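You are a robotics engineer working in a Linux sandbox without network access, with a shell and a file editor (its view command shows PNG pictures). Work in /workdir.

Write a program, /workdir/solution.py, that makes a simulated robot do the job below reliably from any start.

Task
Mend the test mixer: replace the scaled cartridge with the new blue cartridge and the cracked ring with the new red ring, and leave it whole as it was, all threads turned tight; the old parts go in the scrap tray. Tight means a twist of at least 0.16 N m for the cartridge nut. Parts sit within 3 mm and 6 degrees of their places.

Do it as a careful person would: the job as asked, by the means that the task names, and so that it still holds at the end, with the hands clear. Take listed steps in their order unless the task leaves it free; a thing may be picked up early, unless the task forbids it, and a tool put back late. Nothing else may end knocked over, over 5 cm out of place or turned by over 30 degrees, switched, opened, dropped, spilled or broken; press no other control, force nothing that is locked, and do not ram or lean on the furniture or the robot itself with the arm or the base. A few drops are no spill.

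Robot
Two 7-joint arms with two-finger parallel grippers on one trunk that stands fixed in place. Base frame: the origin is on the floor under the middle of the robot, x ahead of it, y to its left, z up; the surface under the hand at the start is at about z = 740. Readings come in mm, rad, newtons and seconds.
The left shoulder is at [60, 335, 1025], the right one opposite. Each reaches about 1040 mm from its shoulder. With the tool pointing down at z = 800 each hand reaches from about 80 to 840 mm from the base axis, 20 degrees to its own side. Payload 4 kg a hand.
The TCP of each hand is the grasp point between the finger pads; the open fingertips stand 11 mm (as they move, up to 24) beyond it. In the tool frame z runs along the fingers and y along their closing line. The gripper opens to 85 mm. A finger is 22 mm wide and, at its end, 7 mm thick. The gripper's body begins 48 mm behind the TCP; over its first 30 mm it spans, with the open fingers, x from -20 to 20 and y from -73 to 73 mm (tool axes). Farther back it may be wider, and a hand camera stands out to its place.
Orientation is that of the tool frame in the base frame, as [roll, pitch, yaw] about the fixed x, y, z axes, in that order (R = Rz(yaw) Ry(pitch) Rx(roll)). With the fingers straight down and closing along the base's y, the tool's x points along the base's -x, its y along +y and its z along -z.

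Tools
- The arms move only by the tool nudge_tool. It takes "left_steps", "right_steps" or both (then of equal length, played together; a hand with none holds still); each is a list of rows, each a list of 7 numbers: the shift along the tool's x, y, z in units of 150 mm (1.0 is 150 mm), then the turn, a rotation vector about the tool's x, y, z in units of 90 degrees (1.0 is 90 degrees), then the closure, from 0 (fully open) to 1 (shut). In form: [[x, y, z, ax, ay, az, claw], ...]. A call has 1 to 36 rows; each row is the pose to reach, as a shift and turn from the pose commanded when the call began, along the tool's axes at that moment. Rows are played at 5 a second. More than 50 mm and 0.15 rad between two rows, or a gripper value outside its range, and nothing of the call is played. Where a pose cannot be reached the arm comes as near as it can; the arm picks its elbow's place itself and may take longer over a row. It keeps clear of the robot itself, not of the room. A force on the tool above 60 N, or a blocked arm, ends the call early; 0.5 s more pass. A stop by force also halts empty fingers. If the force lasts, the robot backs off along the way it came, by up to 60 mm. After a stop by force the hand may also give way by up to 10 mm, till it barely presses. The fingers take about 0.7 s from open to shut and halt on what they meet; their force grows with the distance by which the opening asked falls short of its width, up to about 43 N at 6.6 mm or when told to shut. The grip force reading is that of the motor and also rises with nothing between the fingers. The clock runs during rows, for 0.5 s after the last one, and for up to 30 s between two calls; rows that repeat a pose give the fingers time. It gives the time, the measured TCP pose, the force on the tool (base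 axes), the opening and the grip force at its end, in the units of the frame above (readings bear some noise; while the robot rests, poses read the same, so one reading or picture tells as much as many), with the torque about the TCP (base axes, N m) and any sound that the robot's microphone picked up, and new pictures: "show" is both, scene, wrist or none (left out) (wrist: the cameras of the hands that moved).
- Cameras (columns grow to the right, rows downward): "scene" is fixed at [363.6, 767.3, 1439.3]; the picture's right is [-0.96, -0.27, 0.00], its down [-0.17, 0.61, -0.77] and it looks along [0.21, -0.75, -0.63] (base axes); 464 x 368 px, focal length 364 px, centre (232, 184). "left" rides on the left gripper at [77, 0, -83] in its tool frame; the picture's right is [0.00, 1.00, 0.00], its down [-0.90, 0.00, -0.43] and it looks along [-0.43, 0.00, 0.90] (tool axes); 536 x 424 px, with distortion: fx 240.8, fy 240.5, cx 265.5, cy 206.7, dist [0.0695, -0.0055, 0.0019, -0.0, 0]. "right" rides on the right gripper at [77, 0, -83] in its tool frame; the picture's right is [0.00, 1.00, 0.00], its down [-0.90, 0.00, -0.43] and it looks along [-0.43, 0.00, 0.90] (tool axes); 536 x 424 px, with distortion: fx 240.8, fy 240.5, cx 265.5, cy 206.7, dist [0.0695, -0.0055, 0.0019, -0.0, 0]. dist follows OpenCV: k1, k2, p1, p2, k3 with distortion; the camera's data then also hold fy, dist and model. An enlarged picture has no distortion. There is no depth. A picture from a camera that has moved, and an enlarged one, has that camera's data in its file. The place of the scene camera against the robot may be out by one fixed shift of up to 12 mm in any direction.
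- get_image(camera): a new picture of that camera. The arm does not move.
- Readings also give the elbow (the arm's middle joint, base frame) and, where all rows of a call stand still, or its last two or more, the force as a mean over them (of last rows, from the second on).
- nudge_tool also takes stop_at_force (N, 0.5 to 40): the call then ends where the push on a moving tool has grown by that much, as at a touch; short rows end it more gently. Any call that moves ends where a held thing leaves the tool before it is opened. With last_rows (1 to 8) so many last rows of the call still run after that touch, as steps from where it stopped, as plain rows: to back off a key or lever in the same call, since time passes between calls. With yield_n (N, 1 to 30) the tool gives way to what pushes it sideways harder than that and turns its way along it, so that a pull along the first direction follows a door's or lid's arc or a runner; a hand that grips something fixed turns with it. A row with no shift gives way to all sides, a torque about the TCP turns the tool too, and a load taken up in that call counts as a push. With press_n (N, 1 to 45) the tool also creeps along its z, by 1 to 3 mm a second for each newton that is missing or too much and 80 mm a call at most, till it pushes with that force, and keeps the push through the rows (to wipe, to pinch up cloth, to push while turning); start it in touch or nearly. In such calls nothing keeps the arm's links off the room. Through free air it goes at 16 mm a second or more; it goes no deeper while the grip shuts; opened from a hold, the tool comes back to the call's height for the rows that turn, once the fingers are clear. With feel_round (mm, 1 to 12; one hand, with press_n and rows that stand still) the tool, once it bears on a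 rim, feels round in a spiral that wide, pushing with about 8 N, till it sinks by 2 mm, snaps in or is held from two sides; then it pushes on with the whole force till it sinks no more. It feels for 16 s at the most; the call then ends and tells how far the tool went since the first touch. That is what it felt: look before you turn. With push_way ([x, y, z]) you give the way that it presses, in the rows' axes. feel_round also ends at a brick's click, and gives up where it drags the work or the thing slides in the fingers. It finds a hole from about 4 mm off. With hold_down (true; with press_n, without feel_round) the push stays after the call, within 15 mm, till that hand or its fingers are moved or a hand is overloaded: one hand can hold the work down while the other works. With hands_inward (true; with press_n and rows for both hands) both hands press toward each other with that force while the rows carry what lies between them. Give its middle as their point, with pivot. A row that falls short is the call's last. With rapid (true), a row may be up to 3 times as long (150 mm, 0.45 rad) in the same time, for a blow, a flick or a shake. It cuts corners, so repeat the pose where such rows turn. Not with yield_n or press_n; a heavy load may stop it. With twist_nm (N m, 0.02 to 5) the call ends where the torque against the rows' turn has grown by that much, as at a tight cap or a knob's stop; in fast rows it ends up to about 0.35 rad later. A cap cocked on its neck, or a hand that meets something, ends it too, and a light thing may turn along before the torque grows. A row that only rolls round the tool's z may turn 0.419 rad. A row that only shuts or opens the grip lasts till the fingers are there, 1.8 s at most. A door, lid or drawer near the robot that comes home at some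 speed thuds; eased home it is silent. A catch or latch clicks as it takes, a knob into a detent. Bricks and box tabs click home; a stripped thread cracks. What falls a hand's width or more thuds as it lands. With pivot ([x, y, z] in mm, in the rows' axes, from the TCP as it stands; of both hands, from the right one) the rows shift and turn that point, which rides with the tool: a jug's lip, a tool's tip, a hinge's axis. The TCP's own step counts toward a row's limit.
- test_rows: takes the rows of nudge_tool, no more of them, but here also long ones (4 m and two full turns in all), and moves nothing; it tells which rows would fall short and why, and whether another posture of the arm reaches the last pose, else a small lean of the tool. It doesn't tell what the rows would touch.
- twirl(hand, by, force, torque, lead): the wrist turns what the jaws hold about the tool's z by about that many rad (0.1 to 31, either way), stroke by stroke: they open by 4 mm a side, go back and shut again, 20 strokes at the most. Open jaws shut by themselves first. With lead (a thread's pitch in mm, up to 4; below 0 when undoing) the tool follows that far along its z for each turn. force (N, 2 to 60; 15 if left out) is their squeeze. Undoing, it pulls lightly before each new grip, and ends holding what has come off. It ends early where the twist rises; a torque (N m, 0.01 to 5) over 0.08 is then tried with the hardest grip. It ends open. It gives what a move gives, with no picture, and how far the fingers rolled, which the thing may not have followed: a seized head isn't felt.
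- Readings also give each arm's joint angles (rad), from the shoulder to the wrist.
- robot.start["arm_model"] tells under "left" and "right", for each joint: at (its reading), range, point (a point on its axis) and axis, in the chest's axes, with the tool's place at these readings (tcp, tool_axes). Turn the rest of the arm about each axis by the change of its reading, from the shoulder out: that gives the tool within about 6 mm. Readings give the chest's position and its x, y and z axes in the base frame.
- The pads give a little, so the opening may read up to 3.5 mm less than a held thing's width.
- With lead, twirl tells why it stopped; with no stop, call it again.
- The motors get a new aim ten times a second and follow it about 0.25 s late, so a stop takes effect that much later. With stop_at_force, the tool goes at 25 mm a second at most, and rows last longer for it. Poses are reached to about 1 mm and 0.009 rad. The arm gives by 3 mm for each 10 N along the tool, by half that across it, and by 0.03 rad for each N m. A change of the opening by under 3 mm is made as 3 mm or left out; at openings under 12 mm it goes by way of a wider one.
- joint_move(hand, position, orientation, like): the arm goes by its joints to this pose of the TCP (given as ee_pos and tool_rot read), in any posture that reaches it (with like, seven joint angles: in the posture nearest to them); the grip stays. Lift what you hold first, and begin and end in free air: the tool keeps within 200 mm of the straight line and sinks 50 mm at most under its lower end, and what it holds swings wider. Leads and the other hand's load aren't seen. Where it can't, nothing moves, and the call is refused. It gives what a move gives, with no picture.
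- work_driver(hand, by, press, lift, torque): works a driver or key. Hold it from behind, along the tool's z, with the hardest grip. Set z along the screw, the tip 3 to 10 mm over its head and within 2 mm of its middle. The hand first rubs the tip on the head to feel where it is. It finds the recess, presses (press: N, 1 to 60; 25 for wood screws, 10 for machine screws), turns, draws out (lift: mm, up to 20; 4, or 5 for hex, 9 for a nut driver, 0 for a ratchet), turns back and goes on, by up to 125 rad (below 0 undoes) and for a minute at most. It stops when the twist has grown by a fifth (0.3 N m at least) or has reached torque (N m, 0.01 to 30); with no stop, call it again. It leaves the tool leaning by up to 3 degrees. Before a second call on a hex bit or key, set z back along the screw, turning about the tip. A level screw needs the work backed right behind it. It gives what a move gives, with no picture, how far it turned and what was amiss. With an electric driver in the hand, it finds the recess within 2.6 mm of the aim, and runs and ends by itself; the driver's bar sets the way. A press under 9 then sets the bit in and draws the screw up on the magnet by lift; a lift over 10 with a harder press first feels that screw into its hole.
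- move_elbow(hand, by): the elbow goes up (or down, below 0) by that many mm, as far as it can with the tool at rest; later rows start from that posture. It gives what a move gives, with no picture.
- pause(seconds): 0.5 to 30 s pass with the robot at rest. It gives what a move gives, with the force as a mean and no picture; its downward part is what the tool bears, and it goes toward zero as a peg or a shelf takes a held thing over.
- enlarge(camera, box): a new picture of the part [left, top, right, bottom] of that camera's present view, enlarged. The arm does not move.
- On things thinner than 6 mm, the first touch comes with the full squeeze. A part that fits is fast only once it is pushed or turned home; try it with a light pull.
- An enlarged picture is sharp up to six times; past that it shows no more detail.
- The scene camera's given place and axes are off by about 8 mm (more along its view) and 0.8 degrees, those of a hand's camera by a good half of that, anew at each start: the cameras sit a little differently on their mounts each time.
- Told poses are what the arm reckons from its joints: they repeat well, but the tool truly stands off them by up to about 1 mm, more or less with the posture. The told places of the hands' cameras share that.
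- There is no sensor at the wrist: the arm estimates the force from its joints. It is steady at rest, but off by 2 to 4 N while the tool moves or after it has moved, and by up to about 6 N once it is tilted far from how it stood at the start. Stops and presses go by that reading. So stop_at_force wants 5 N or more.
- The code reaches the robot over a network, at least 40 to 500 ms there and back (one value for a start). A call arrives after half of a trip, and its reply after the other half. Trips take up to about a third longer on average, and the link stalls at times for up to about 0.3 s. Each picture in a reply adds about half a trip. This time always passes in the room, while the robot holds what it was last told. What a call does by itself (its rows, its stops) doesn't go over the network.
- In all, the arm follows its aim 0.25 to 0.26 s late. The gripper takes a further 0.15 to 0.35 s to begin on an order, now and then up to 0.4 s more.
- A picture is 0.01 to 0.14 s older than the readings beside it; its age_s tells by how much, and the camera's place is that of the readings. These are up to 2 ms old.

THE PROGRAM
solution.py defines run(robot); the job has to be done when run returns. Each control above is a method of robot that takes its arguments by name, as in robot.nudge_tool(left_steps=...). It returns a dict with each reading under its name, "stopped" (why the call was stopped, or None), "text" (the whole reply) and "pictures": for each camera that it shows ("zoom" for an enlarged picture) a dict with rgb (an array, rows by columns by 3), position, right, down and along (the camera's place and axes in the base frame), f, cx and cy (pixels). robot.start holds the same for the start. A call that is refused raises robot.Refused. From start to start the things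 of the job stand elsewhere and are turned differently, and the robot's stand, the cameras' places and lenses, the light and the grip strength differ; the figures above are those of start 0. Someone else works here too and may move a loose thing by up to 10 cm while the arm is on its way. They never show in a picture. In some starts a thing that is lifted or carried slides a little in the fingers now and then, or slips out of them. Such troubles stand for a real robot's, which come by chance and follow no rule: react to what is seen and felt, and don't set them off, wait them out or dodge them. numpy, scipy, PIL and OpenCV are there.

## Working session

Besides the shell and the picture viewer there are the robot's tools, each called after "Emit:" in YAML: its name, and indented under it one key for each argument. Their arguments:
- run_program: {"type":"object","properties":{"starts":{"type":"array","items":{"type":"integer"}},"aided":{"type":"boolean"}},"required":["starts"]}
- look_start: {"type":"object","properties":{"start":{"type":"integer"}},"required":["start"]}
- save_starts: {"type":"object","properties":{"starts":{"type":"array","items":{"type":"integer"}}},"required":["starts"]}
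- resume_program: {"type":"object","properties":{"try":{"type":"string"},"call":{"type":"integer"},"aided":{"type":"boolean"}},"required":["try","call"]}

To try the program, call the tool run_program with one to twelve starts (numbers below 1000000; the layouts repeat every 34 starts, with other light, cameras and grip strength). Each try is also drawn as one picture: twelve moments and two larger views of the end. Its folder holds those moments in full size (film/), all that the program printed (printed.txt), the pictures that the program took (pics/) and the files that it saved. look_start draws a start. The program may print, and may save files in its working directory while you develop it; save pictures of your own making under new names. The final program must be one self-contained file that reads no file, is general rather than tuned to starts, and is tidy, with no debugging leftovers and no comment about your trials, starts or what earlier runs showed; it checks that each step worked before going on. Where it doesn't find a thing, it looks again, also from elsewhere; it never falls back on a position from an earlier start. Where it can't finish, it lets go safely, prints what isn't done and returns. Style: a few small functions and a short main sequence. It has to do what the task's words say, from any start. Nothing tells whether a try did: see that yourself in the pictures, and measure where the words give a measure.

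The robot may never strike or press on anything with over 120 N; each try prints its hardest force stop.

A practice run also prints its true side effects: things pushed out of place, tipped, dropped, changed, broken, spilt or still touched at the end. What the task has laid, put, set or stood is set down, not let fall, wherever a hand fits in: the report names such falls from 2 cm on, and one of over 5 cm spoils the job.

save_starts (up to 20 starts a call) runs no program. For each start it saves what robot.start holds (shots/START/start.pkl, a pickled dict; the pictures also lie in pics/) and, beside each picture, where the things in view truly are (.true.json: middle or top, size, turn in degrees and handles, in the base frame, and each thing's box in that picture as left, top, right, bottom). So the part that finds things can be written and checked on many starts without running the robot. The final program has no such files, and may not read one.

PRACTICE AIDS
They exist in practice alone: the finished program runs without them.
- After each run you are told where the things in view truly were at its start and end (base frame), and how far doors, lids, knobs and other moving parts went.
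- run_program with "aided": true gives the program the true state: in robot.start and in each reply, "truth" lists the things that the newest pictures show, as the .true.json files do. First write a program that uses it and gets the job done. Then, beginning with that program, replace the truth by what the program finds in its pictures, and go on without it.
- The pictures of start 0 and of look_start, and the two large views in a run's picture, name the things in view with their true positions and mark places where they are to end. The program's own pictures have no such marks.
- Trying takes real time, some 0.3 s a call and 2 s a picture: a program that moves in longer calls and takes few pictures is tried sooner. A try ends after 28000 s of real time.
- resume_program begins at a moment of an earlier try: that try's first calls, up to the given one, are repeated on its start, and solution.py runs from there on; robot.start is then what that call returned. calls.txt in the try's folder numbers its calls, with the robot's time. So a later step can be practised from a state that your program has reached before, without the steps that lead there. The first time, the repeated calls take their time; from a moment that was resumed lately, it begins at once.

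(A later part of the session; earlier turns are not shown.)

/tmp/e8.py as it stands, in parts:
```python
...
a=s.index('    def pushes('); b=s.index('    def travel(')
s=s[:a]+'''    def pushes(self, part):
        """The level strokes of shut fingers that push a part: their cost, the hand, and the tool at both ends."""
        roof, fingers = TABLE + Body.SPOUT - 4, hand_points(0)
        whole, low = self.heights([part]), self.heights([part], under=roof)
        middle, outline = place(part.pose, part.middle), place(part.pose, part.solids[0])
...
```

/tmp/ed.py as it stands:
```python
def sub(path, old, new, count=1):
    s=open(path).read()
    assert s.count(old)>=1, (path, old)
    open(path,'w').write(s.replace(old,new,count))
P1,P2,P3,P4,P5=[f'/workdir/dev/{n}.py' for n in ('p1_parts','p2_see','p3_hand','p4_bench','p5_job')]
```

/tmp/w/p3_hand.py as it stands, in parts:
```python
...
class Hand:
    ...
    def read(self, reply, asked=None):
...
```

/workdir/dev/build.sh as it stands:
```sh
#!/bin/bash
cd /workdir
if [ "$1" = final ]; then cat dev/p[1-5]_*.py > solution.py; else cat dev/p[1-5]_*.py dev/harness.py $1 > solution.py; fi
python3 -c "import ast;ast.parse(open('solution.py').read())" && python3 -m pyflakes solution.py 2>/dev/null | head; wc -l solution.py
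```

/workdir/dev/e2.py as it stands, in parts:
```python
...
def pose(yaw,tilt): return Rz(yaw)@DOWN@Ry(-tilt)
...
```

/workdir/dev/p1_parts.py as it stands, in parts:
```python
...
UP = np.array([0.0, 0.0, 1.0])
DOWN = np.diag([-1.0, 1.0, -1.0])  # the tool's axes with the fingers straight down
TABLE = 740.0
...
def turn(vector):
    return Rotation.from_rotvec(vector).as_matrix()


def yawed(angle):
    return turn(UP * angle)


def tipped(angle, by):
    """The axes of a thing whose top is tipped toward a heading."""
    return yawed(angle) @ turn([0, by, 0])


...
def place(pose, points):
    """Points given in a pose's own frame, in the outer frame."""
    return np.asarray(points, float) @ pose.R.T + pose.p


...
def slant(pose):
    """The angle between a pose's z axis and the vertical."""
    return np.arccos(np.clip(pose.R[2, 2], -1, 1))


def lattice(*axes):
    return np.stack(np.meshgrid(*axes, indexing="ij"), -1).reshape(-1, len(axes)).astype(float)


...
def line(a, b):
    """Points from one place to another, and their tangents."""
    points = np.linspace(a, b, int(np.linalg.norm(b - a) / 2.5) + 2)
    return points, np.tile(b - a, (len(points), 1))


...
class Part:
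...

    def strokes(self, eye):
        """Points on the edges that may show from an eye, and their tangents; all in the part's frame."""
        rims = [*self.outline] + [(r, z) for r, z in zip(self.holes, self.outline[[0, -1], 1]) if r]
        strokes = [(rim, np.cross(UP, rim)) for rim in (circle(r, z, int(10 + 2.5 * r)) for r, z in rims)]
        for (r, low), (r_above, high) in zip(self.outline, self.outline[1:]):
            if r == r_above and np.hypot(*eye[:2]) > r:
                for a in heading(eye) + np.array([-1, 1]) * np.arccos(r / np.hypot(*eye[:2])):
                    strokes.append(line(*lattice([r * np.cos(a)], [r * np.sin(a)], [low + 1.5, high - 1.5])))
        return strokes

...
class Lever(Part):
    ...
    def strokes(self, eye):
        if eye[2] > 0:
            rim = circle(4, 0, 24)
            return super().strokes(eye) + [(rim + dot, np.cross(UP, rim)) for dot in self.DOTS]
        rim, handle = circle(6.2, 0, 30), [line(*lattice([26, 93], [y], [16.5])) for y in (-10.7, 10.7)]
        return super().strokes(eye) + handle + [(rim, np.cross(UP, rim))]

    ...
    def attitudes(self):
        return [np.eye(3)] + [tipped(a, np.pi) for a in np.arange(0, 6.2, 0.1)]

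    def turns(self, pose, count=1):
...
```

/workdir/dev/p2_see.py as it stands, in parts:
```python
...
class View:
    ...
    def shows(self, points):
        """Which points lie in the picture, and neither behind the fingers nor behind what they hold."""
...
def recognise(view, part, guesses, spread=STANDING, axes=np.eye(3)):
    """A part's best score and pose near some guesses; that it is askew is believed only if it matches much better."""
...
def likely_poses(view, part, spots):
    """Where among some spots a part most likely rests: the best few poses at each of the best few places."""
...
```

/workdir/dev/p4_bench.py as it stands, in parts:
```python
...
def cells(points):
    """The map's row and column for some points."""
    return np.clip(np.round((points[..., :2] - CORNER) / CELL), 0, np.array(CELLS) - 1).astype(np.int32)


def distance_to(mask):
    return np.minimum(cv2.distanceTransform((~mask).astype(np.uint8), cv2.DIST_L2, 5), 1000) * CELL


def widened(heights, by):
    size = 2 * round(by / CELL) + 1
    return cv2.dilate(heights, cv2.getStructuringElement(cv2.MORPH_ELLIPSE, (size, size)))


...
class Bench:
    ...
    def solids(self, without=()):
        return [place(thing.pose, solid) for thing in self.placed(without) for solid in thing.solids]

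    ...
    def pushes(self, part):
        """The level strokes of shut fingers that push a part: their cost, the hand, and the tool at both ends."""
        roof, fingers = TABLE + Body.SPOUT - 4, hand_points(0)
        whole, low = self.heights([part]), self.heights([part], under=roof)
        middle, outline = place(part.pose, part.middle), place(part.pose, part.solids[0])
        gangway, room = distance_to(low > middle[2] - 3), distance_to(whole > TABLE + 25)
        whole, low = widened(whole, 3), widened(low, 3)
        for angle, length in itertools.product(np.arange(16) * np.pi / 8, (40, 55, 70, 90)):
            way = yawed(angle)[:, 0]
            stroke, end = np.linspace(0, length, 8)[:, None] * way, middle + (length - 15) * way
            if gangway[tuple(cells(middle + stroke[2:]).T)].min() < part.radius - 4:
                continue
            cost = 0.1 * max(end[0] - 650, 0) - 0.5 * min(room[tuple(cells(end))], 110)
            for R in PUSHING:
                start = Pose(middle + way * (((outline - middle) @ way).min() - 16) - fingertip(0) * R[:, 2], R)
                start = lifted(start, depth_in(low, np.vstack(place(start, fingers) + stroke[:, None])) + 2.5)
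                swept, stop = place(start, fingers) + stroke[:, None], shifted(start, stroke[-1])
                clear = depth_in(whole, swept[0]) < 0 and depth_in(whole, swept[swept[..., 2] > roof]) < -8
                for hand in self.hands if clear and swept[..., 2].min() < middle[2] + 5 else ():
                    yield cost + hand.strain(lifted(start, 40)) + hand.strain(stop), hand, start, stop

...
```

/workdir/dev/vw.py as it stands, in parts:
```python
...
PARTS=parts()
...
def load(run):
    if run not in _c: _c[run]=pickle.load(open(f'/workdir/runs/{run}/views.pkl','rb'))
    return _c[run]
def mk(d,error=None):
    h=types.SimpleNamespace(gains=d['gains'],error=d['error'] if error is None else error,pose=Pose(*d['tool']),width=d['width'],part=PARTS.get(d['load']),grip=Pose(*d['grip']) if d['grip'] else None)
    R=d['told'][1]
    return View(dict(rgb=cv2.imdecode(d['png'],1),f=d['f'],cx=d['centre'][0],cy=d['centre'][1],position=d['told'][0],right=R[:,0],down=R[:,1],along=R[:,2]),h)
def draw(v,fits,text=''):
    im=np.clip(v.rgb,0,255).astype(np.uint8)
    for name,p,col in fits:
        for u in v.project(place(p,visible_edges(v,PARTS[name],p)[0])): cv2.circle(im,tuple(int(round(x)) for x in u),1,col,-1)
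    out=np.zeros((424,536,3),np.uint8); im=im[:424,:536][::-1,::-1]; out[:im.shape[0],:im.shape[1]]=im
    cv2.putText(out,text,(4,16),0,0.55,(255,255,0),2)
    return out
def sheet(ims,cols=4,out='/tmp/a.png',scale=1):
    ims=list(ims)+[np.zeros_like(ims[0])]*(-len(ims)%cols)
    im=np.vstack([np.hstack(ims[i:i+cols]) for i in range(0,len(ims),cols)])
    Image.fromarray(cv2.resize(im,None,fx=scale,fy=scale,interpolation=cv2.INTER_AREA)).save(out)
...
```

```bash
cd /workdir && cat dev/x5.py; cat dev/harness.py; cat dev/p[1-5]_*.py > /tmp/all.py; python3 - <<'E'
import ast,re,collections
src=open('/tmp/all.py').read()
t=ast.parse(src)
names=collections.Counter()
for n in ast.walk(t):
    if isinstance(n,ast.Name): names[n.id]+=1
    if isinstance(n,ast.Attribute): names[n.attr]+=1
defs=[n.name for n in ast.walk(t) if isinstance(n,(ast.FunctionDef,ast.ClassDef))]
print([d for d in defs if names[d]==0])
print([k for k,v in names.items() if v==1 and k.isupper()])
# unused locals
for f in ast.walk(t):
    if isinstance(f,ast.FunctionDef):
        st={n.id for n in ast.walk(f) if isinstance(n,ast.Name) and isinstance(n.ctx,ast.Store)}
        ld={n.id for n in ast.walk(f) if isinstance(n,ast.Name) and isinstance(n.ctx,ast.Load)}
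        args={a.arg for a in f.args.args}
        u=(st|args)-ld-{'_','self'}
        if u: print(f.name,u)
# attributes stored but never loaded
st={n.attr for n in ast.walk(t) if isinstance(n,ast.Attribute) and isinstance(n.ctx,ast.Store)}
ld={n.attr for n in ast.walk(t) if isinstance(n,ast.Attribute) and isinstance(n.ctx,ast.Load)}
print(st-ld)
E
```

```text
SLIP = {"n": None, "rng": None, "done": set(), "step": None}
_play, _bring, _start = Hand.play, bring_over, start_step
def start_step(bench, step, *things):
    SLIP["step"] = (step.__name__, things and things[0].name, things and things[0].pose is not None and len(SLIP.setdefault("seq", [])))
    SLIP["step"] = (len(things), things and things[0].name)
    return _start(bench, step, *things)
def bring_over(bench, hand, goals, height):
    if SLIP["rng"] is None: SLIP["rng"] = np.random.default_rng(int(abs(hand.robot.start["left_ee_pos"][0]) * 10) + SEED)
    if SLIP["step"] not in SLIP["done"]:
        SLIP["done"].add(SLIP["step"])
        if SLIP["rng"].random() < (0.15 if "ring" in hand.part.name else 0.4): SLIP["n"] = int(SLIP["rng"].integers(0, 13))
    try: return _bring(bench, hand, goals, height)
    finally: SLIP["n"] = None
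def play(self, poses, **o):
    n = SLIP["n"]
    if n is not None and self.part and not o:
        if len(poses) > n:
            steps = [compose(invert(self.aim), pose) for pose in poses[:n + 4]]
            w = self.width + 8
            rows = [[*(s.p / 150).tolist(), *(Rotation.from_matrix(s.R).as_rotvec() / (np.pi / 2)).tolist(), 1.0 if k < n else 1 - w / 85] for k, s in enumerate(steps)]
            self.read(self.robot.nudge_tool(**{f"{self.side}_steps": rows + rows[-1:]})); self.opening = w
            SLIP["n"] = None; log("TOSSED", self.part.name); print("  toss", self.part.name, n)
            self.lose()
        SLIP["n"] -= len(poses)
    return _play(self, poses, **o)
Hand.play = play
SEED = 2


# ================================================================ dev harness
import pickle, time, traceback, sys
np.set_printoptions(suppress=True, precision=2, linewidth=220)
LOG = {"f": None, "truth": {}, "clock": 0.0, "n": 0, "views": [], "calls": 0}
NAMES = {"lever": "mixer lever", "shroud": "tap shroud"}

def log(*a):
    print(f"[{LOG['calls']:3d} {LOG['clock']:6.1f}]", *a, file=LOG["f"], flush=True)

def true_foot(name):
    t = LOG["truth"].get(NAMES.get(name, name))
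    if not t: return None
    c = np.array(t["centre"], float)
    if name == "lever":
        a = np.radians(t["yaw"] - 90); c[:2] -= 34.5 * np.array([np.cos(a), np.sin(a)])
    return np.r_[c[:2], t["foot_top_z"][0], t["tilt"], t["yaw"]]

class Proxy:
    def __init__(s, robot):
        s._r, s.start, s.Refused = robot, robot.start, robot.Refused
        s._note(robot.start)
    def _note(s, r):
        for t in r.get("truth") or []:
            if "centre" in t: LOG["truth"][t["name"]] = t
        LOG["clock"] = r.get("clock", LOG["clock"])
    def __getattr__(s, name):
        def call(**kw):
            r = getattr(s._r, name)(**kw); LOG["calls"] += 1
            s._note(r)
            if name != "enlarge":
                side = kw.get("hand") or ("left" if "left_steps" in kw else "right")
                rows = kw.get(side + "_steps")
                opts = {k: v for k, v in kw.items() if not k.endswith("steps") and k not in ("push_way", "hand")}
                g = lambda k: np.array(r[f"{side}_{k}"])
                log("   ", name[:5], side[0], len(rows) if rows else "", opts or "", "p", g("ee_pos"), "F", g("wrist_force"), "Tz %.2f" % g("ft_torque")[2], "w", g("gripper_width"), "j", np.round(g("joint angles"), 1), ("STOP " + r["stopped"][:100]) if r["stopped"] else "")
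                extra = [l for l in r["text"].split("\n") if not any(l.startswith(x) for x in ("left_", "right_", "clock", "chest", "truth", "left joints", "right joints"))]
                if name == "twirl" or "feel_round" in kw or "sound" in r["text"] or "heard" in r["text"]: log("      TEXT", " | ".join(extra)[:300], "KEY" if "heard" in r else "")
            return r
        return call

def traced(name, before=None):
    f = globals()[name]
    def g(*a, **k):
        log(name, *[getattr(x, "name", getattr(x, "side", "")) for x in a if hasattr(x, "name") or hasattr(x, "side")])
        return f(*a, **k)
    globals()[name] = g
for _n in ("survey", "calibrate", "search", "lay_aside", "scrap", "fit", "take", "bring_over", "set_down", "push_home", "let_go", "tighten", "unscrew", "swing_down", "press_on_top", "pick_out", "check_tray", "push_out"):
    if _n in globals(): traced(_n)

_look = Hand.look
def _look2(self, *a):
    v = _look(self, *a); LOG["n"] += 1; v.n = LOG["n"]; v.side = self.side
    LOG["views"].append(dict(n=v.n, side=self.side, png=cv2.imencode(".png", np.clip(v.rgb / self.gains + .5, 0, 255).astype(np.uint8))[1], gains=self.gains, f=v.f, centre=v.centre,
        told=tuple(v.told), error=self.error.copy(), tool=tuple(v.tool), width=v.width, load=v.load.name if v.load else None, grip=tuple(v.grip) if v.grip else None,
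        truth=dict(LOG["truth"]), fits=[], clock=LOG["clock"]))
    return v
Hand.look = _look2

_match, _recognise = match, recognise
def match(view, part, guess, spread, axes=np.eye(3), coarse=1.0):
    s, p = _match(view, part, guess, spread, axes, coarse)
    view.scores = getattr(view, "scores", []) + [(s, p, guess, spread)]
    if spread is FITTED:
        t = true_foot("cartridge nut" if "nut" in part.name else part.name)
        log("  base", view.n, part.name, "score %.2f" % s, p.p, *(("ERR", p.p - t[:3]) if t is not None else ()))
        LOG["views"][view.n - 1]["fits"].append(dict(name=part.name, ok=s > 0.42, score=s, pose=tuple(p), guess=tuple(guess), spread=spread, axes=axes, true=t))
    return s, p
def recognise(view, part, guesses, spread=STANDING, axes=np.eye(3)):
    view.scores = []; t0 = time.process_time()
    s, p = _recognise(view, part, guesses, spread, axes)
    if p is None: log("  see", view.n, part.name, "nothing", len(guesses)); return s, p
    _, _, g, sp = [m for m in view.scores if m[1] is p][0]
    t = true_foot(part.name)
    log("  see", view.n, view.side[0], part.name, "ASKEW" if sp is ASKEW else "", "score %.2f" % s, "(" + " ".join("%.2f" % m[0] for m in view.scores) + ")", "p", p.p, "axis", p.R[:, 2], "yaw %.1f" % np.degrees(heading(p.R[:, 0])), "moved", p.p - g.p,
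        *(("ERR", (p.p if t[3] < 3 else place(p, UP * part.height / 2)) - (t[:3] if t[3] < 3 else np.array(LOG["truth"][NAMES.get(part.name, part.name)]["centre"])), "true tilt/yaw", t[3:]) if t is not None else ()), "%.1fs" % (time.process_time() - t0))
    LOG["views"][view.n - 1]["fits"].append(dict(name=part.name, ok=s > 0.42, score=s, pose=tuple(p), guess=tuple(g), spread=spread, axes=axes, true=t))
    return s, p

_plan = Bench.plan
def _plan2(self, part, *a):
    t0 = time.process_time(); p = _plan(self, part, *a)
    if not p: log("  plan", part.name, "NONE"); return p
    log("  plan", part.name, p.hand.side, "lean %.2f" % np.arctan2(-p.grip.R[0, 2], -p.grip.R[2, 2]), "rolls %.2f %.2f" % (p.hand.angles(p.start)[1], p.hand.angles(p.end)[1]), p.start.p, p.end.p, "%.1fs" % (time.process_time() - t0))
    return p
Bench.plan = _plan2
_init = Bench.__init__
def _init2(self, robot):
    _init(self, robot); LOG["bench"] = self
Bench.__init__ = _init2
_tinit = Trouble.__init__
def _tinit2(self, *a):
    _tinit(self, *a); log("TROUBLE", *a)
Trouble.__init__ = _tinit2

_run = run
def run(robot):
    LOG["f"] = open("log.txt", "w"); t0 = time.time()
    try:
        _run(Proxy(robot))
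    except Exception:
        traceback.print_exc(file=LOG["f"]); print(traceback.format_exc()[-700:])
    b = LOG["bench"]
    log("END errors", *[np.r_[h.error[:3], np.degrees(h.error[3:])] for h in b.hands], "body", b.body.pose and b.body.pose.p, "real %.0f s" % (time.time() - t0), "pics", LOG["n"])
    pickle.dump(LOG["views"], open("views.pkl", "wb"))
    h = np.clip((b.heights() - TABLE), 0, 255).astype(np.uint8)
    cv2.imwrite("map.png", np.dstack([h, b.bare * 90 + h // 2, (~b.seen) * 120 + h // 2]).astype(np.uint8)[::-1, ::-1])
['run']
['INTER_LINEAR', 'MORPH_ELLIPSE', 'DIST_L2', 'CC_STAT_AREA', 'CV_32F']
withdraw {'bench'}
turns {'count'}
strokes {'eye'}
set()
```

```bash
cd /workdir && mkdir -p dev/old/v32 && cp dev/p[1-5]_*.py dev/old/v32/ && dev/build.sh dev/x5.py
```

```text
1467 solution.py
```

Emit:
run_program:
  starts: [8,12,20,22,4,0]
  aided: true

```text
start 8: the program ran to its end; ended at 1294 s after 649 calls; force stops 0; side effects: hk nut on the floor; picture: runs/032_start8/film.png
truly, at the start (base frame, mm): blue cartridge middle [644.0, -258.0, 774.0], turned 160.0 degrees; red ring middle [797.0, -68.0, 745.0], turned 139.0 degrees; tap shroud middle [680.0, -100.0, 878.0], turned -90.0 degrees; mixer lever middle [646.0, -100.0, 916.0], turned -90.0 degrees; scrap tray top [598.0, 244.0, 744.0], turned -87.0 degrees; scrap tray middle [598.0, 244.0, 757.0], turned -87.0 degrees
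truly, at the end (base frame, mm): blue cartridge middle [679.0, -99.0, 886.0], turned -138.0 degrees; red ring middle [797.0, -68.0, 745.0], turned 139.0 degrees; cartridge nut middle [-442.0, -946.0, 18.0], turned 154.0 degrees; tap shroud middle [380.0, -119.0, 766.0], turned 106.0 degrees; mixer lever middle [408.0, -247.0, 752.0], turned -108.0 degrees; scaled cartridge middle [595.0, 216.0, 777.0], turned 29.0 degrees; cracked ring middle [593.0, 266.0, 749.0], turned 1.0 degrees; scrap tray top [598.0, 244.0, 744.0], turned -87.0 degrees; scrap tray middle [598.0, 244.0, 757.0], turned -87.0 degrees
  toss shroud 3
Trouble: the shroud slipped out of the fingers.
Trouble: the scaled cartridge slipped out of the fingers.
  toss blue cartridge 2
Trouble: the blue cartridge slipped out of the fingers.
  toss cartridge nut 6
Trouble: the cartridge nut slipped out of the fingers.
Trouble: the cartridge nut is not to be seen.
Trouble: the cartridge nut is not to be seen.
Trouble: the cartridge nut is not to be seen.
Trouble: the cartridge nut is not to be seen.
Trouble: the cartridge nut is not to be seen.
Trouble: the cartridge nut is not to be seen.
Trouble: the cartridge nut is not to be seen.
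Not done: screw the nut tight; fit the red ring; fit the shroud; fit the lever; see that the old parts are in the tray

start 12: the program ran to its end; ended at 712 s after 346 calls; force stops 0; side effects: none; picture: runs/032_start12/film.png
truly, at the start (base frame, mm): blue cartridge middle [614.0, -349.0, 774.0], turned -83.0 degrees; red ring middle [675.0, -359.0, 745.0], turned 71.0 degrees; tap shroud middle [680.0, -100.0, 878.0], turned -90.0 degrees; mixer lever middle [646.0, -100.0, 916.0], turned -90.0 degrees; scrap tray top [707.0, 200.0, 744.0], turned -120.0 degrees
truly, at the end (base frame, mm): blue cartridge middle [680.0, -100.0, 886.0], turned -51.0 degrees; red ring middle [680.0, -100.0, 895.0], turned 101.0 degrees; tap shroud middle [680.0, -100.0, 878.0], turned -88.0 degrees; mixer lever middle [646.0, -100.0, 916.0], turned -90.0 degrees; scaled cartridge middle [714.0, 225.0, 777.0], turned -29.0 degrees; cracked ring middle [689.0, 181.0, 749.0], turned -29.0 degrees; scrap tray top [707.0, 200.0, 744.0], turned -120.0 degrees; scrap tray middle [707.0, 200.0, 757.0], turned -120.0 degrees
  toss shroud 0
Trouble: the shroud slipped out of the fingers.
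  toss red ring 7
Trouble: the red ring slipped out of the fingers.
  toss lever 6
Trouble: the lever slipped out of the fingers.
The mixer is mended.

start 20: the program ran to its end; ended at 1076 s after 561 calls; force stops 0; side effects: hk shroud is still touched; picture: runs/032_start20/film.png
truly, at the start (base frame, mm): blue cartridge middle [768.0, -37.0, 774.0], turned -50.0 degrees; red ring middle [632.0, -223.0, 745.0], turned -31.0 degrees; tap shroud middle [630.0, 0.0, 878.0], turned -90.0 degrees; mixer lever middle [595.0, 0.0, 916.0], turned -90.0 degrees; scrap tray top [531.0, 217.0, 744.0], turned -98.0 degrees; scrap tray middle [531.0, 217.0, 757.0], turned -98.0 degrees
truly, at the end (base frame, mm): blue cartridge middle [768.0, -37.0, 774.0], turned -50.0 degrees; red ring middle [632.0, -223.0, 745.0], turned -31.0 degrees; cartridge nut middle [630.0, 0.0, 872.0], turned -90.0 degrees; tap shroud middle [184.0, 103.0, 753.0], turned -98.0 degrees; mixer lever middle [365.0, -161.0, 752.0], turned -86.0 degrees; scaled cartridge middle [630.0, 0.0, 886.0], turned -90.0 degrees; cracked ring middle [630.0, 0.0, 895.0], turned -90.0 degrees; scrap tray top [531.0, 217.0, 744.0], turned -98.0 degrees; leaflet middle [944.0, -208.0, 873.0], turned -100.0 degrees; scrap tray middle [531.0, 217.0, 757.0], turned -98.0 degrees
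  toss shroud 0
Trouble: the shroud slipped out of the fingers.
Trouble: the shroud is not to be seen.
Trouble: the shroud is not to be seen.
Trouble: the shroud is not to be seen.
Trouble: the shroud is not to be seen.
Trouble: the shroud is not to be seen.
Trouble: the shroud is not to be seen.
Trouble: the shroud is not to be seen.
Not done: take the shroud off; put the cracked ring in the tray; take the nut off; put the scaled cartridge in the tray; fit the blue cartridge; screw the nut tight; fit the red ring; fit the shroud; fit the lever; see that the old parts are in the tray

start 22: the program ran to its end; ended at 811 s after 380 calls; force stops 0; side effects: none; picture: runs/032_start22/film.png
truly, at the start (base frame, mm): blue cartridge middle [603.0, -348.0, 774.0], turned -63.0 degrees; red ring middle [700.0, -326.0, 745.0], turned 175.0 degrees; tap shroud middle [680.0, -100.0, 878.0], turned -90.0 degrees; mixer lever middle [645.0, -100.0, 916.0], turned -90.0 degrees; scrap tray top [590.0, 233.0, 744.0], turned -54.0 degrees; scrap tray middle [590.0, 233.0, 757.0], turned -54.0 degrees
truly, at the end (base frame, mm): blue cartridge middle [680.0, -100.0, 886.0], turned -31.0 degrees; red ring middle [680.0, -100.0, 895.0], turned -153.0 degrees; tap shroud middle [680.0, -100.0, 878.0], turned -84.0 degrees; mixer lever middle [646.0, -101.0, 916.0], turned -89.0 degrees; scaled cartridge middle [605.0, 209.0, 777.0], turned -62.0 degrees; cracked ring middle [569.0, 251.0, 749.0], turned 29.0 degrees; scrap tray top [590.0, 233.0, 744.0], turned -54.0 degrees; scrap tray middle [590.0, 233.0, 757.0], turned -54.0 degrees
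  toss shroud 3
Trouble: the shroud slipped out of the fingers.
  toss cartridge nut 0
Trouble: the cartridge nut slipped out of the fingers.
  toss scaled cartridge 0
Trouble: the scaled cartridge slipped out of the fingers.
  toss lever 0
Trouble: the lever slipped out of the fingers.
The mixer is mended.

start 4: the program ran to its end; ended at 1924 s after 986 calls; force stops 0; side effects: hk nut was dropped, not set down; hk lever was dropped, not set down; picture: runs/032_start4/film.png
truly, at the start (base frame, mm): blue cartridge middle [634.0, -394.0, 774.0], turned 104.0 degrees; red ring middle [788.0, -25.0, 745.0], turned -179.0 degrees; tap shroud middle [630.0, -50.0, 878.0], turned -90.0 degrees; mixer lever middle [596.0, -50.0, 916.0], turned -90.0 degrees; scrap tray top [755.0, 266.0, 744.0], turned -84.0 degrees
truly, at the end (base frame, mm): blue cartridge middle [630.0, -50.0, 886.0], turned 128.0 degrees; red ring middle [630.0, -50.0, 895.0], turned 178.0 degrees; tap shroud middle [630.0, -50.0, 878.0], turned -79.0 degrees; mixer lever middle [472.0, -4.0, 760.0], turned -117.0 degrees; scaled cartridge middle [754.0, 242.0, 777.0], turned -108.0 degrees; cracked ring middle [760.0, 309.0, 749.0], turned -15.0 degrees; scrap tray top [755.0, 266.0, 744.0], turned -84.0 degrees; scrap tray middle [755.0, 266.0, 757.0], turned -84.0 degrees
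  toss lever 0
Trouble: the lever slipped out of the fingers.
  toss cartridge nut 5
Trouble: the cartridge nut slipped out of the fingers.
Trouble: the cartridge nut slipped out of the fingers.
  toss scaled cartridge 10
Trouble: the scaled cartridge slipped out of the fingers.
Trouble: the blue cartridge slipped out of the fingers.
  toss cartridge nut 2
Trouble: the cartridge nut slipped out of the fingers.
Trouble: the fingers missed the red ring, or caught more.
  toss red ring 2
Trouble: the red ring slipped out of the fingers.
  toss lever 0
Trouble: the lever slipped out of the fingers.
Trouble: the lever is not to be seen.
Trouble: the lever is not to be seen.
Trouble: the lever is not to be seen.
Trouble: the lever is not to be seen.
Trouble: the lever is not to be seen.
Trouble: the lever is not to be seen.
Trouble: the lever is not to be seen.
Not done: fit the lever; see that the old parts are in the tray

start 0: the program ran to its end; ended at 1076 s after 472 calls; force stops 0; side effects: none; picture: runs/032_start0/film.png
truly, at the start (base frame, mm): blue cartridge middle [760.0, -128.0, 774.0], turned 128.0 degrees; red ring middle [521.0, -303.0, 745.0], turned -178.0 degrees; tap shroud middle [630.0, 0.0, 878.0], turned -90.0 degrees; mixer lever middle [595.0, 0.0, 916.0], turned -90.0 degrees; scrap tray top [607.0, 352.0, 744.0], turned -110.0 degrees; scrap tray middle [607.0, 352.0, 757.0], turned -110.0 degrees
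truly, at the end (base frame, mm): blue cartridge middle [630.0, 0.0, 886.0], turned 143.0 degrees; red ring middle [630.0, 0.0, 895.0], turned -131.0 degrees; tap shroud middle [630.0, 0.0, 878.0], turned 118.0 degrees; mixer lever middle [596.0, -1.0, 916.0], turned -89.0 degrees; scaled cartridge middle [618.0, 376.0, 777.0], turned -171.0 degrees; cracked ring middle [601.0, 328.0, 749.0], turned -61.0 degrees; scrap tray top [607.0, 352.0, 744.0], turned -110.0 degrees; scrap tray middle [607.0, 352.0, 757.0], turned -110.0 degrees
  toss shroud 3
Trouble: the shroud slipped out of the fingers.
Trouble: the cartridge nut slipped out of the fingers.
  toss cartridge nut 3
Trouble: the cartridge nut slipped out of the fingers.
  toss scaled cartridge 0
Trouble: the scaled cartridge slipped out of the fingers.
Trouble: the red ring slipped out of the fingers.
  toss lever 0
Trouble: the lever slipped out of the fingers.
The mixer is mended.
```

```bash
cd /workdir && ls runs | tail -8 && grep -n "TOSSED\|TROUBLE" runs/032_start4/log.txt | head -30; grep -n "TOSSED\|TROUBLE" runs/032_start20/log.txt | head -4
```

```text
031_start8
031_start9
032_start0
032_start12
032_start20
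032_start22
032_start4
032_start8
58:[ 58   99.0] TOSSED lever
59:[ 58   99.0] TROUBLE the lever slipped out of the fingers
163:[138  268.0] TOSSED cartridge nut
164:[138  268.0] TROUBLE the cartridge nut slipped out of the fingers
182:[150  287.9] TROUBLE the cartridge nut slipped out of the fingers
255:[201  395.5] TOSSED scaled cartridge
256:[201  395.5] TROUBLE the scaled cartridge slipped out of the fingers
353:[269  541.8] TROUBLE the blue cartridge slipped out of the fingers
408:[307  606.4] TOSSED cartridge nut
409:[307  606.4] TROUBLE the cartridge nut slipped out of the fingers
472:[351  785.9] TROUBLE the fingers missed the red ring, or caught more
505:[374  818.8] TOSSED red ring
506:[374  818.8] TROUBLE the red ring slipped out of the fingers
594:[437  918.5] TOSSED lever
595:[437  918.5] TROUBLE the lever slipped out of the fingers
677:[517 1043.4] TROUBLE the lever is not to be seen
759:[597 1207.5] TROUBLE the lever is not to be seen
838:[674 1345.6] TROUBLE the lever is not to be seen
913:[747 1475.1] TROUBLE the lever is not to be seen
994:[826 1614.2] TROUBLE the lever is not to be seen
1075:[905 1770.9] TROUBLE the lever is not to be seen
1154:[982 1909.6] TROUBLE the lever is not to be seen
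75:[ 69  134.8] TOSSED shroud
76:[ 69  134.8] TROUBLE the shroud slipped out of the fingers
145:[136  264.0] TROUBLE the shroud is not to be seen
215:[204  408.1] TROUBLE the shroud is not to be seen
```

View /workdir/runs/032_start4/film.png

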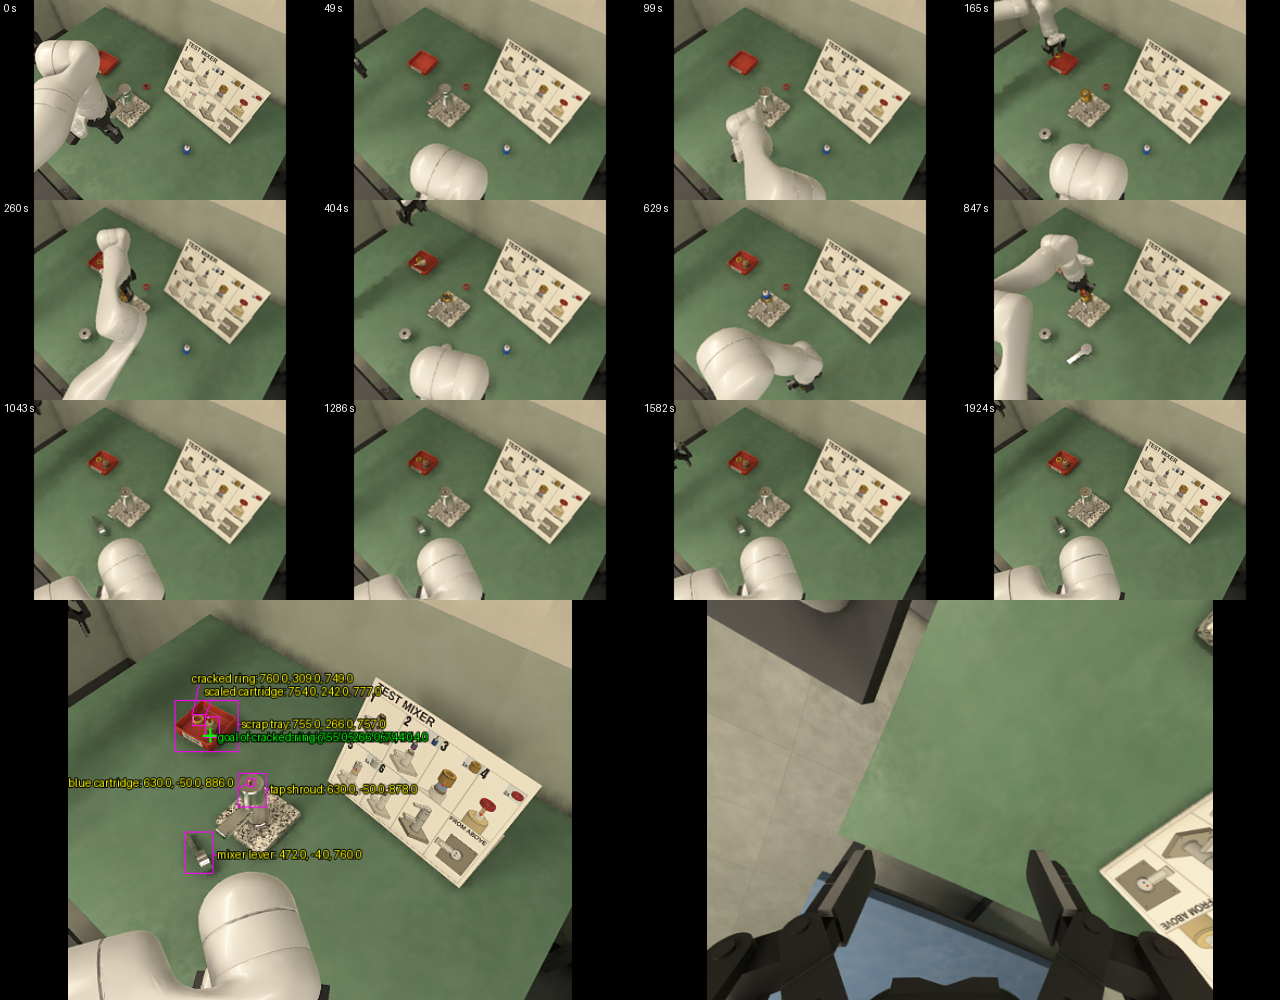

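```bash
cd /workdir && sed -n 592,625p runs/032_start4/log.txt | cut -c1-230; cat dev/vw.py; cat /tmp/ed.py; grep -n "" runs/032_start4/calls.txt | sed -n 434,442p | cut -c1-160
```

```text
[436  917.2]     nudge r 7  p [631.3 -49.5 955.6] F [-0.7  0.3 -1.6] Tz 0.08 w 51.5 j [ 0.3  0.9 -0.6  0.8  0.5  1.5  2.2] 
[437  918.5]     nudge r 3  p [631.6 -49.6 951.6] F [-1.1  0.4  0. ] Tz -0.02 w 59.6 j [ 0.3  0.9 -0.6  0.8  0.5  1.5  2.2] 
[437  918.5] TOSSED lever
[437  918.5] TROUBLE the lever slipped out of the fingers
[437  918.5] search lever
[438  919.5]     nudge r 2  p [631.7 -49.8 955.5] F [-0.2  0.3  0.7] Tz -0.03 w 59.6 j [ 0.3  0.9 -0.6  0.8  0.5  1.5  2.2] 
[439  922.0]     nudge r 9  p [ 658.2  -35.9 1059.9] F [-0.5  0.7  0.5] Tz 0.06 w 59.6 j [ 0.4  0.9 -0.5  0.3  0.4  1.8  1.4] 
[440  923.6]     nudge r 2  p [ 658.2  -35.9 1060.1] F [-0.5  0.6  0.5] Tz 0.06 w 85.1 j [ 0.4  0.9 -0.5  0.3  0.4  1.8  1.4] 
[441  923.6] pick_out right right lever
[442  923.6]   see 119 r lever  score 0.20 (0.21 0.20 0.21 0.17 0.22 0.17) p [458.35 -37.67 763.65] axis [-0. -0. -1.] yaw 69.0 moved [ 0.85 -0.17 -0.55] ERR [-13.67 -33.69  -8.45] true tilt/yaw [  89. -117.] 1.1s
[443  923.6]   see 120 r lever  score 0.26 (0.29 0.26 0.28 0.26 0.18 0.16) p [ 837.98 -139.46  761.46] axis [-0.  0. -1.] yaw -97.7 moved [ 0.48 -1.96 -2.74] ERR [ 365.94 -135.42  -10.64] true tilt/yaw [  89. -117.] 1.2s
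[444  923.6]   see 121 r lever  score 0.19 (0.27 0.17 0.27 0.17 0.26 0.19) p [441.2  -32.02 763.75] axis [-0. -0. -1.] yaw 69.6 moved [-1.3   0.48 -0.45] ERR [-30.81 -28.06  -8.35] true tilt/yaw [  89. -117.] 1.0s
[445  923.6]   see 122 r lever  score 0.20 (0.25 0.20 0.25 0.17 0.25 0.20) p [456.99 -37.16 763.68] axis [ 0. -0. -1.] yaw 67.0 moved [ 1.99 -7.16 -0.52] ERR [-15.   -33.16  -8.42] true tilt/yaw [  89. -117.] 1.1s
[446  923.6]   see 123 lever nothing 0
[447  923.6]   see 124 r lever  score 0.15 (0.20 0.15 0.20 0.15) p [550.61 -56.97 854.89] axis [-0. -0. -1.] yaw 11.5 moved [ 4.99  0.09 -0.24] ERR [ 78.6  -53.02  82.79] true tilt/yaw [  89. -117.] 0.7s
[448  935.2]     nudge r 5  p [ 544.3   18.1 1060.7] F [-0.6 -0.8 -0.4] Tz -0.02 w 85.1 j [ 0.5  0.8 -0.5  0.7  0.3  1.7  1.3] 
[449  935.2] pick_out right right lever
[450  935.2]   see 126 r lever  score 0.22 (0.26 0.20 0.27 0.22 0.27 0.19) p [459.1  -38.48 764.18] axis [-0. -0. -1.] yaw 70.3 moved [ 1.6   1.52 -0.02] ERR [-12.9  -34.5   -7.92] true tilt/yaw [  89. -117.] 1.1s
[451  935.2]   see 127 r lever  score 0.23 (0.24 0.23 0.26 0.23 0.25 0.19) p [468.31 -35.67 762.13] axis [-0. -0. -1.] yaw 70.6 moved [ 3.31 -5.67 -2.07] ERR [ -3.72 -31.67  -9.97] true tilt/yaw [  89. -117.] 1.2s
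[452  935.2]   see 128 r lever  score 0.23 (0.28 0.20 0.28 0.23 0.22 0.18) p [448.06 -34.77 763.84] axis [ 0. -0. -1.] yaw 69.8 moved [ 0.56  2.73 -0.36] ERR [-23.91 -30.78  -8.26] true tilt/yaw [  89. -117.] 1.1s
[453  935.2]   see 129 lever nothing 0
[454  935.2]   see 130 r lever  score 0.21 (0.23 0.21 0.23 0.21 0.14 0.16) p [546.28 -48.21 853.7 ] axis [ 0.  0. -1.] yaw 79.6 moved [-4.33 -1.16 -1.43] ERR [ 74.29 -44.15  81.6 ] true tilt/yaw [  89. -117.] 1.1s
[455  946.7]     nudge r 8  p [ 787.5   11.9 1059.5] F [-1.3  2.  -0.6] Tz 0.09 w 85.1 j [ 0.4  1.  -0.4  0.3  0.4  1.3  1.4] 
[456  946.7] pick_out right right lever
[457  946.7]   see 132 r lever  score 0.17 (0.27 0.17 0.29 0.16 0.18 0.13) p [ 846.97 -122.09  766.92] axis [ 0.  0. -1.] yaw -3.9 moved [1.97 2.91 2.72] ERR [ 374.99 -118.07   -5.18] true tilt/yaw [  89. -117.] 1.1s
[458  946.7]   see 133 r lever  score 0.17 (0.13 0.09 0.18 0.17 0.13 0.11) p [ 917.04 -104.63  765.45] axis [-0. -0. -1.] yaw 175.8 moved [ 2.04 -4.63  1.25] ERR [ 445.03 -100.64   -6.65] true tilt/yaw [  89. -117.] 1.2s
[459  946.7]   see 134 lever nothing 0
[460  952.5]     nudge r 7  p [ 719.1 -194.2 1059.2] F [-0.9  1.3 -1.4] Tz 0.08 w 85.1 j [ 0.1  0.9 -0.4  0.4  0.3  1.7  1.4] 
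[461  952.5] pick_out right right lever
[462  952.5]   see 136 r lever  score 0.32 (0.37 0.32 0.37 0.32 0.37 0.32) p [ 788.6  -565.92  766.55] axis [-0. -0. -1.] yaw 83.4 moved [-1.4  -3.42  2.35] ERR [ 316.57 -561.97   -5.55] true tilt/yaw [  89. -117.] 1.2s
[463  952.5]   see 137 r lever  score 0.22 (0.23 0.17 0.23 0.18 0.23 0.22) p [ 846.48 -139.35  765.84] axis [ 0.  0. -1.] yaw -102.8 moved [ 6.48 -4.35  1.64] ERR [ 374.51 -135.32   -6.26] true tilt/yaw [  89. -117.] 1.2s
[464  952.5]   see 138 r lever  score 0.31 (0.35 0.31 0.35 0.28 0.31 0.13) p [ 788.73 -567.92  765.78] axis [ 0. -0. -1.] yaw 83.6 moved [-6.27  2.08  1.58] ERR [ 316.77 -563.93   -6.32] true tilt/yaw [  89. -117.] 1.1s
[465  952.5]   see 139 r lever  score 0.14 (0.00 0.14 0.00 0.14 0.00 0.14) p [ 574.69 -108.08  783.54] axis [ 0. -0. -1.] yaw -9.6 moved [-0.31 -0.58  0.4 ] ERR [ 102.71 -104.08   11.44] true tilt/yaw [  89. -117.] 1.1s
[466  952.5]   see 140 lever nothing 0
import pickle,sys,glob,time,types
exec(''.join(open(f).read() for f in sorted(glob.glob('/workdir/dev/p[1-5]_*.py'))))
from PIL import Image
np.set_printoptions(suppress=True,precision=2,linewidth=220)
def parts():
    return {p.name:p for p in [Body(),Tray(),nut(),ringed_nut(),shroud(),Lever(),cartridge("scaled cartridge","tan"),cartridge("blue cartridge","blue"),ring("cracked ring","brass"),ring("red ring","red")]}
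PARTS=parts()
_c={}
def load(run):
    if run not in _c: _c[run]=pickle.load(open(f'/workdir/runs/{run}/views.pkl','rb'))
    return _c[run]
def mk(d,error=None):
    h=types.SimpleNamespace(gains=d['gains'],error=d['error'] if error is None else error,pose=Pose(*d['tool']),width=d['width'],part=PARTS.get(d['load']),grip=Pose(*d['grip']) if d['grip'] else None)
    R=d['told'][1]
    return View(dict(rgb=cv2.imdecode(d['png'],1),f=d['f'],cx=d['centre'][0],cy=d['centre'][1],position=d['told'][0],right=R[:,0],down=R[:,1],along=R[:,2]),h)
def draw(v,fits,text=''):
    im=np.clip(v.rgb,0,255).astype(np.uint8)
    for name,p,col in fits:
        for u in v.project(place(p,visible_edges(v,PARTS[name],p)[0])): cv2.circle(im,tuple(int(round(x)) for x in u),1,col,-1)
    out=np.zeros((424,536,3),np.uint8); im=im[:424,:536][::-1,::-1]; out[:im.shape[0],:im.shape[1]]=im
    cv2.putText(out,text,(4,16),0,0.55,(255,255,0),2)
    return out
def sheet(ims,cols=4,out='/tmp/a.png',scale=1):
    ims=list(ims)+[np.zeros_like(ims[0])]*(-len(ims)%cols)
    im=np.vstack([np.hstack(ims[i:i+cols]) for i in range(0,len(ims),cols)])
    Image.fromarray(cv2.resize(im,None,fx=scale,fy=scale,interpolation=cv2.INTER_AREA)).save(out)
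if __name__=='__main__':
    ims=[]
    for a in sys.argv[1:]:
        if '_' in a: run=a; continue
        d=load(run)[int(a)-1]; v=mk(d)
        ims.append(draw(v,[(f['name'],Pose(*f['pose']),(255,0,255) if f['ok'] else (255,128,0)) for f in d['fits']],f"{run[4:]} {a} "+' '.join('%.2f'%f['score'] for f in d['fits'])))
    sheet(ims,min(4,len(ims)) if len(ims)!=6 else 3)
def sub(path, old, new, count=1):
    s=open(path).read()
    assert s.count(old)>=1, (path, old)
    open(path,'w').write(s.replace(old,new,count))
P1,P2,P3,P4,P5=[f'/workdir/dev/{n}.py' for n in ('p1_parts','p2_see','p3_hand','p4_bench','p5_job')]
434:434 913.3 s nudge_tool
435:435 915.0 s nudge_tool
436:436 917.2 s nudge_tool
437:437 918.5 s nudge_tool
438:438 919.5 s nudge_tool
439:439 922.0 s nudge_tool
440:440 923.6 s nudge_tool
441:441 923.8 s enlarge
442:442 927.1 s enlarge
```

```bash
cd /workdir && python3 dev/vw.py 032_start4 118 119 121 125 126 127
```

```text
(no output)
```

View /tmp/a.png

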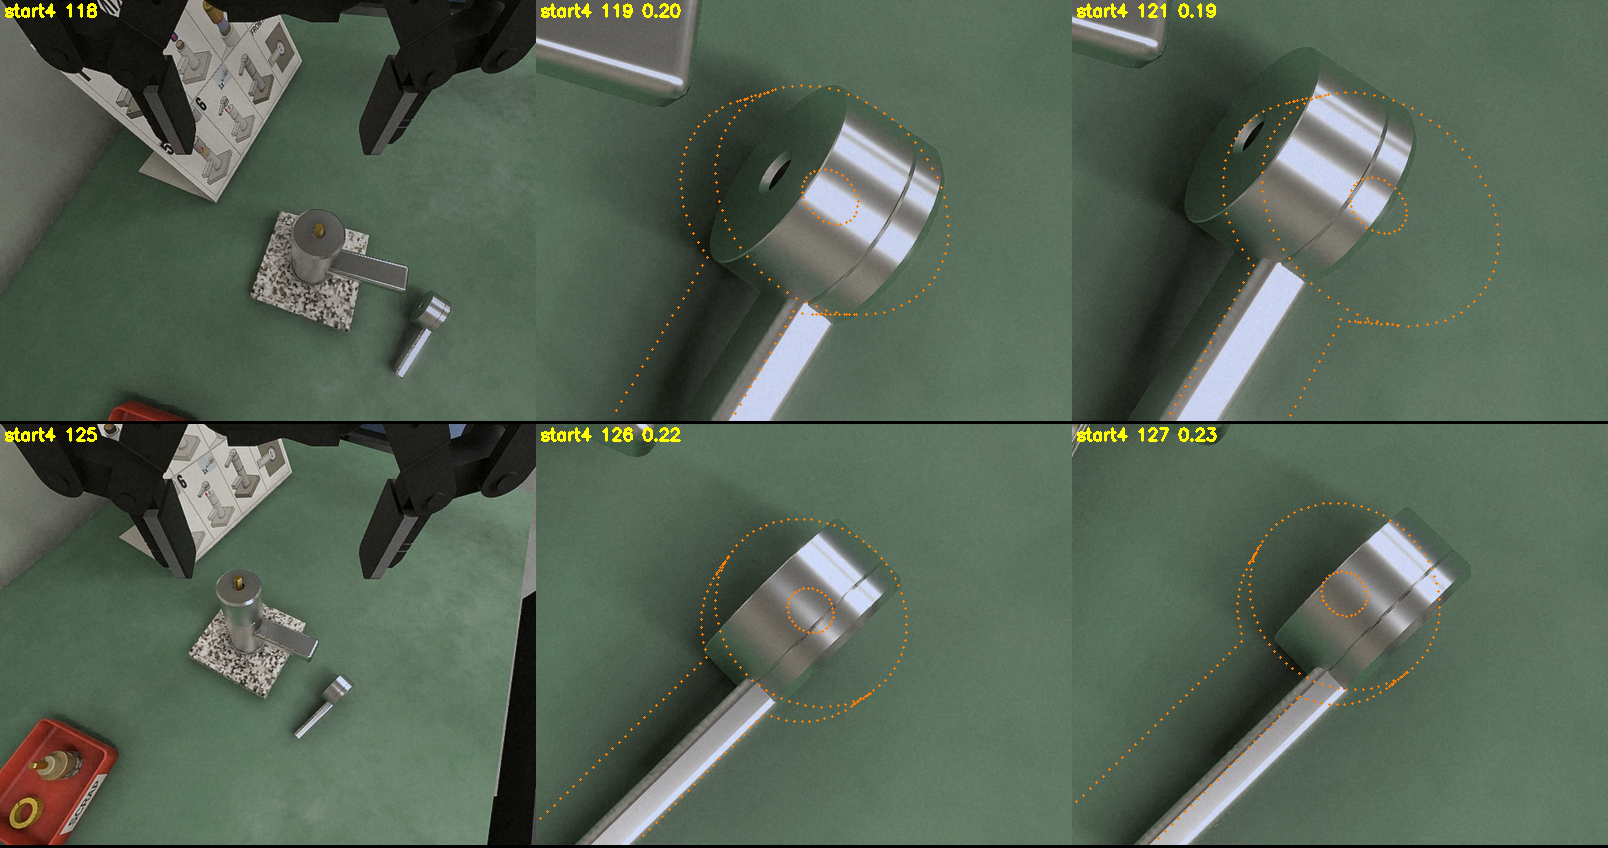

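```bash
cd /workdir && cat > /tmp/w/e6.py <<'E'
exec(open('/tmp/ed.py').read())
sub(P1, '''    def strokes(self, eye):
        if eye[2] > 0:
''', '''    def strokes(self, eye):
        if abs(eye[1]) > 1.5 * abs(eye[2]):
            handle = [line(*lattice([26, 93], [np.sign(eye[1]) * 10.7], [z])) for z in (16.5, 23.5)]
            return super().strokes(eye) + handle
        if eye[2] > 0:
''')
sub(P1, '''        return [np.eye(3)] + [tipped(a, np.pi) for a in np.arange(0, 6.2, 0.1)]
''', '''        tumbled = [DOWN] + [tipped(0, 0.16) @ turn([side, 0, 0]) for side in (-np.pi / 2, np.pi / 2)]
        return [np.eye(3)] + [yawed(a) @ R for R in tumbled for a in np.arange(0, 6.2, 0.1)]
''')
sub(P4, '''        middle, outline = place(part.pose, part.middle), place(part.pose, part.solids[0])
        gangway, room = distance_to(low > middle[2] - 3), distance_to(whole > TABLE + 25)
        whole, low = widened(whole, 3), widened(low, 3)
''', '''        on_rim = part is self.lever and 1.3 < slant(part.pose) < 1.85  # then a push high up lays it on its foot
        middle, outline = place(part.pose, part.middle) + on_rim * 12 * UP, place(part.pose, part.solids[0])
        gangway, room = distance_to(low > middle[2] - 3), distance_to(whole > TABLE + 25)
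        whole, low = widened(whole, 3), np.maximum(widened(low, 3), on_rim * (middle[2] - 2))
''')
sub(P4, '''            cost = 0.1 * max(end[0] - 650, 0) - 0.5 * min(room[tuple(cells(end))], 110)
''', '''            cost = 0.1 * max(end[0] - 650, 0) - 0.5 * min(room[tuple(cells(end))], 110)
            cost += on_rim * (200 * way @ part.pose.R[:, 2] + length)
''')
E
python3 /tmp/w/e6.py; cat > /tmp/w/t6.py <<'E'
import sys; sys.argv=['x']; __name__='m'
exec(open('/workdir/dev/vw.py').read())
import time
L=PARTS['lever']; ims=[]
V=load('032_start4')
for wide,close in ((118,119),(125,126)):
    v=mk(V[wide-1]); 
    spots=lattice(np.arange(430,500,2.5),np.arange(-70,0,2.5),[740])
    t=time.time(); pl=likely_poses(v,L,spots); print(time.time()-t)
    for g in pl: print([(p.p,p.R[:,2]) for p in g[:1]])
    c=mk(V[close-1]); s,p=recognise(c,L,[g for g in pl[0] if slant(g)>1],(3, 3, 1.5, 0.005, 0.005, 0.12)); print(s,p.p,p.R[:,2], c.shows(place(p,np.vstack(L.solids))).mean())
    ims+= [draw(v,[('lever',pl[0][0],(255,0,255))]),draw(c,[('lever',p,(255,0,255))],'%.2f'%s)]
sheet(ims,4)
E
python3 /tmp/w/t6.py
```

```text
3.035512685775757
[(array([470.25, -41.49, 765.99]), array([-0.93,  0.36,  0.  ]))]
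[(array([475.25, -33.99, 765.99]), array([-0.93,  0.36,  0.  ]))]
[(array([442.5, -32.5, 764.2]), array([ 0.,  0., -1.]))]
0.5963703030903337 [471.18 -39.35 764.47] [-0.93  0.36  0.02] 0.8522727272727273
3.1297354698181152
[(array([470.25, -41.49, 765.99]), array([-0.93,  0.36,  0.  ]))]
[(array([472.75, -33.99, 765.99]), array([-0.93,  0.36,  0.  ]))]
[(array([430.2 , -15.01, 765.99]), array([ 0.89, -0.45,  0.  ]))]
[(array([425.2 , -27.51, 765.99]), array([ 0.89, -0.45,  0.  ]))]
0.6670164916880903 [472.05 -39.42 765.95] [-0.94  0.35 -0.  ] 0.9318181818181818
```

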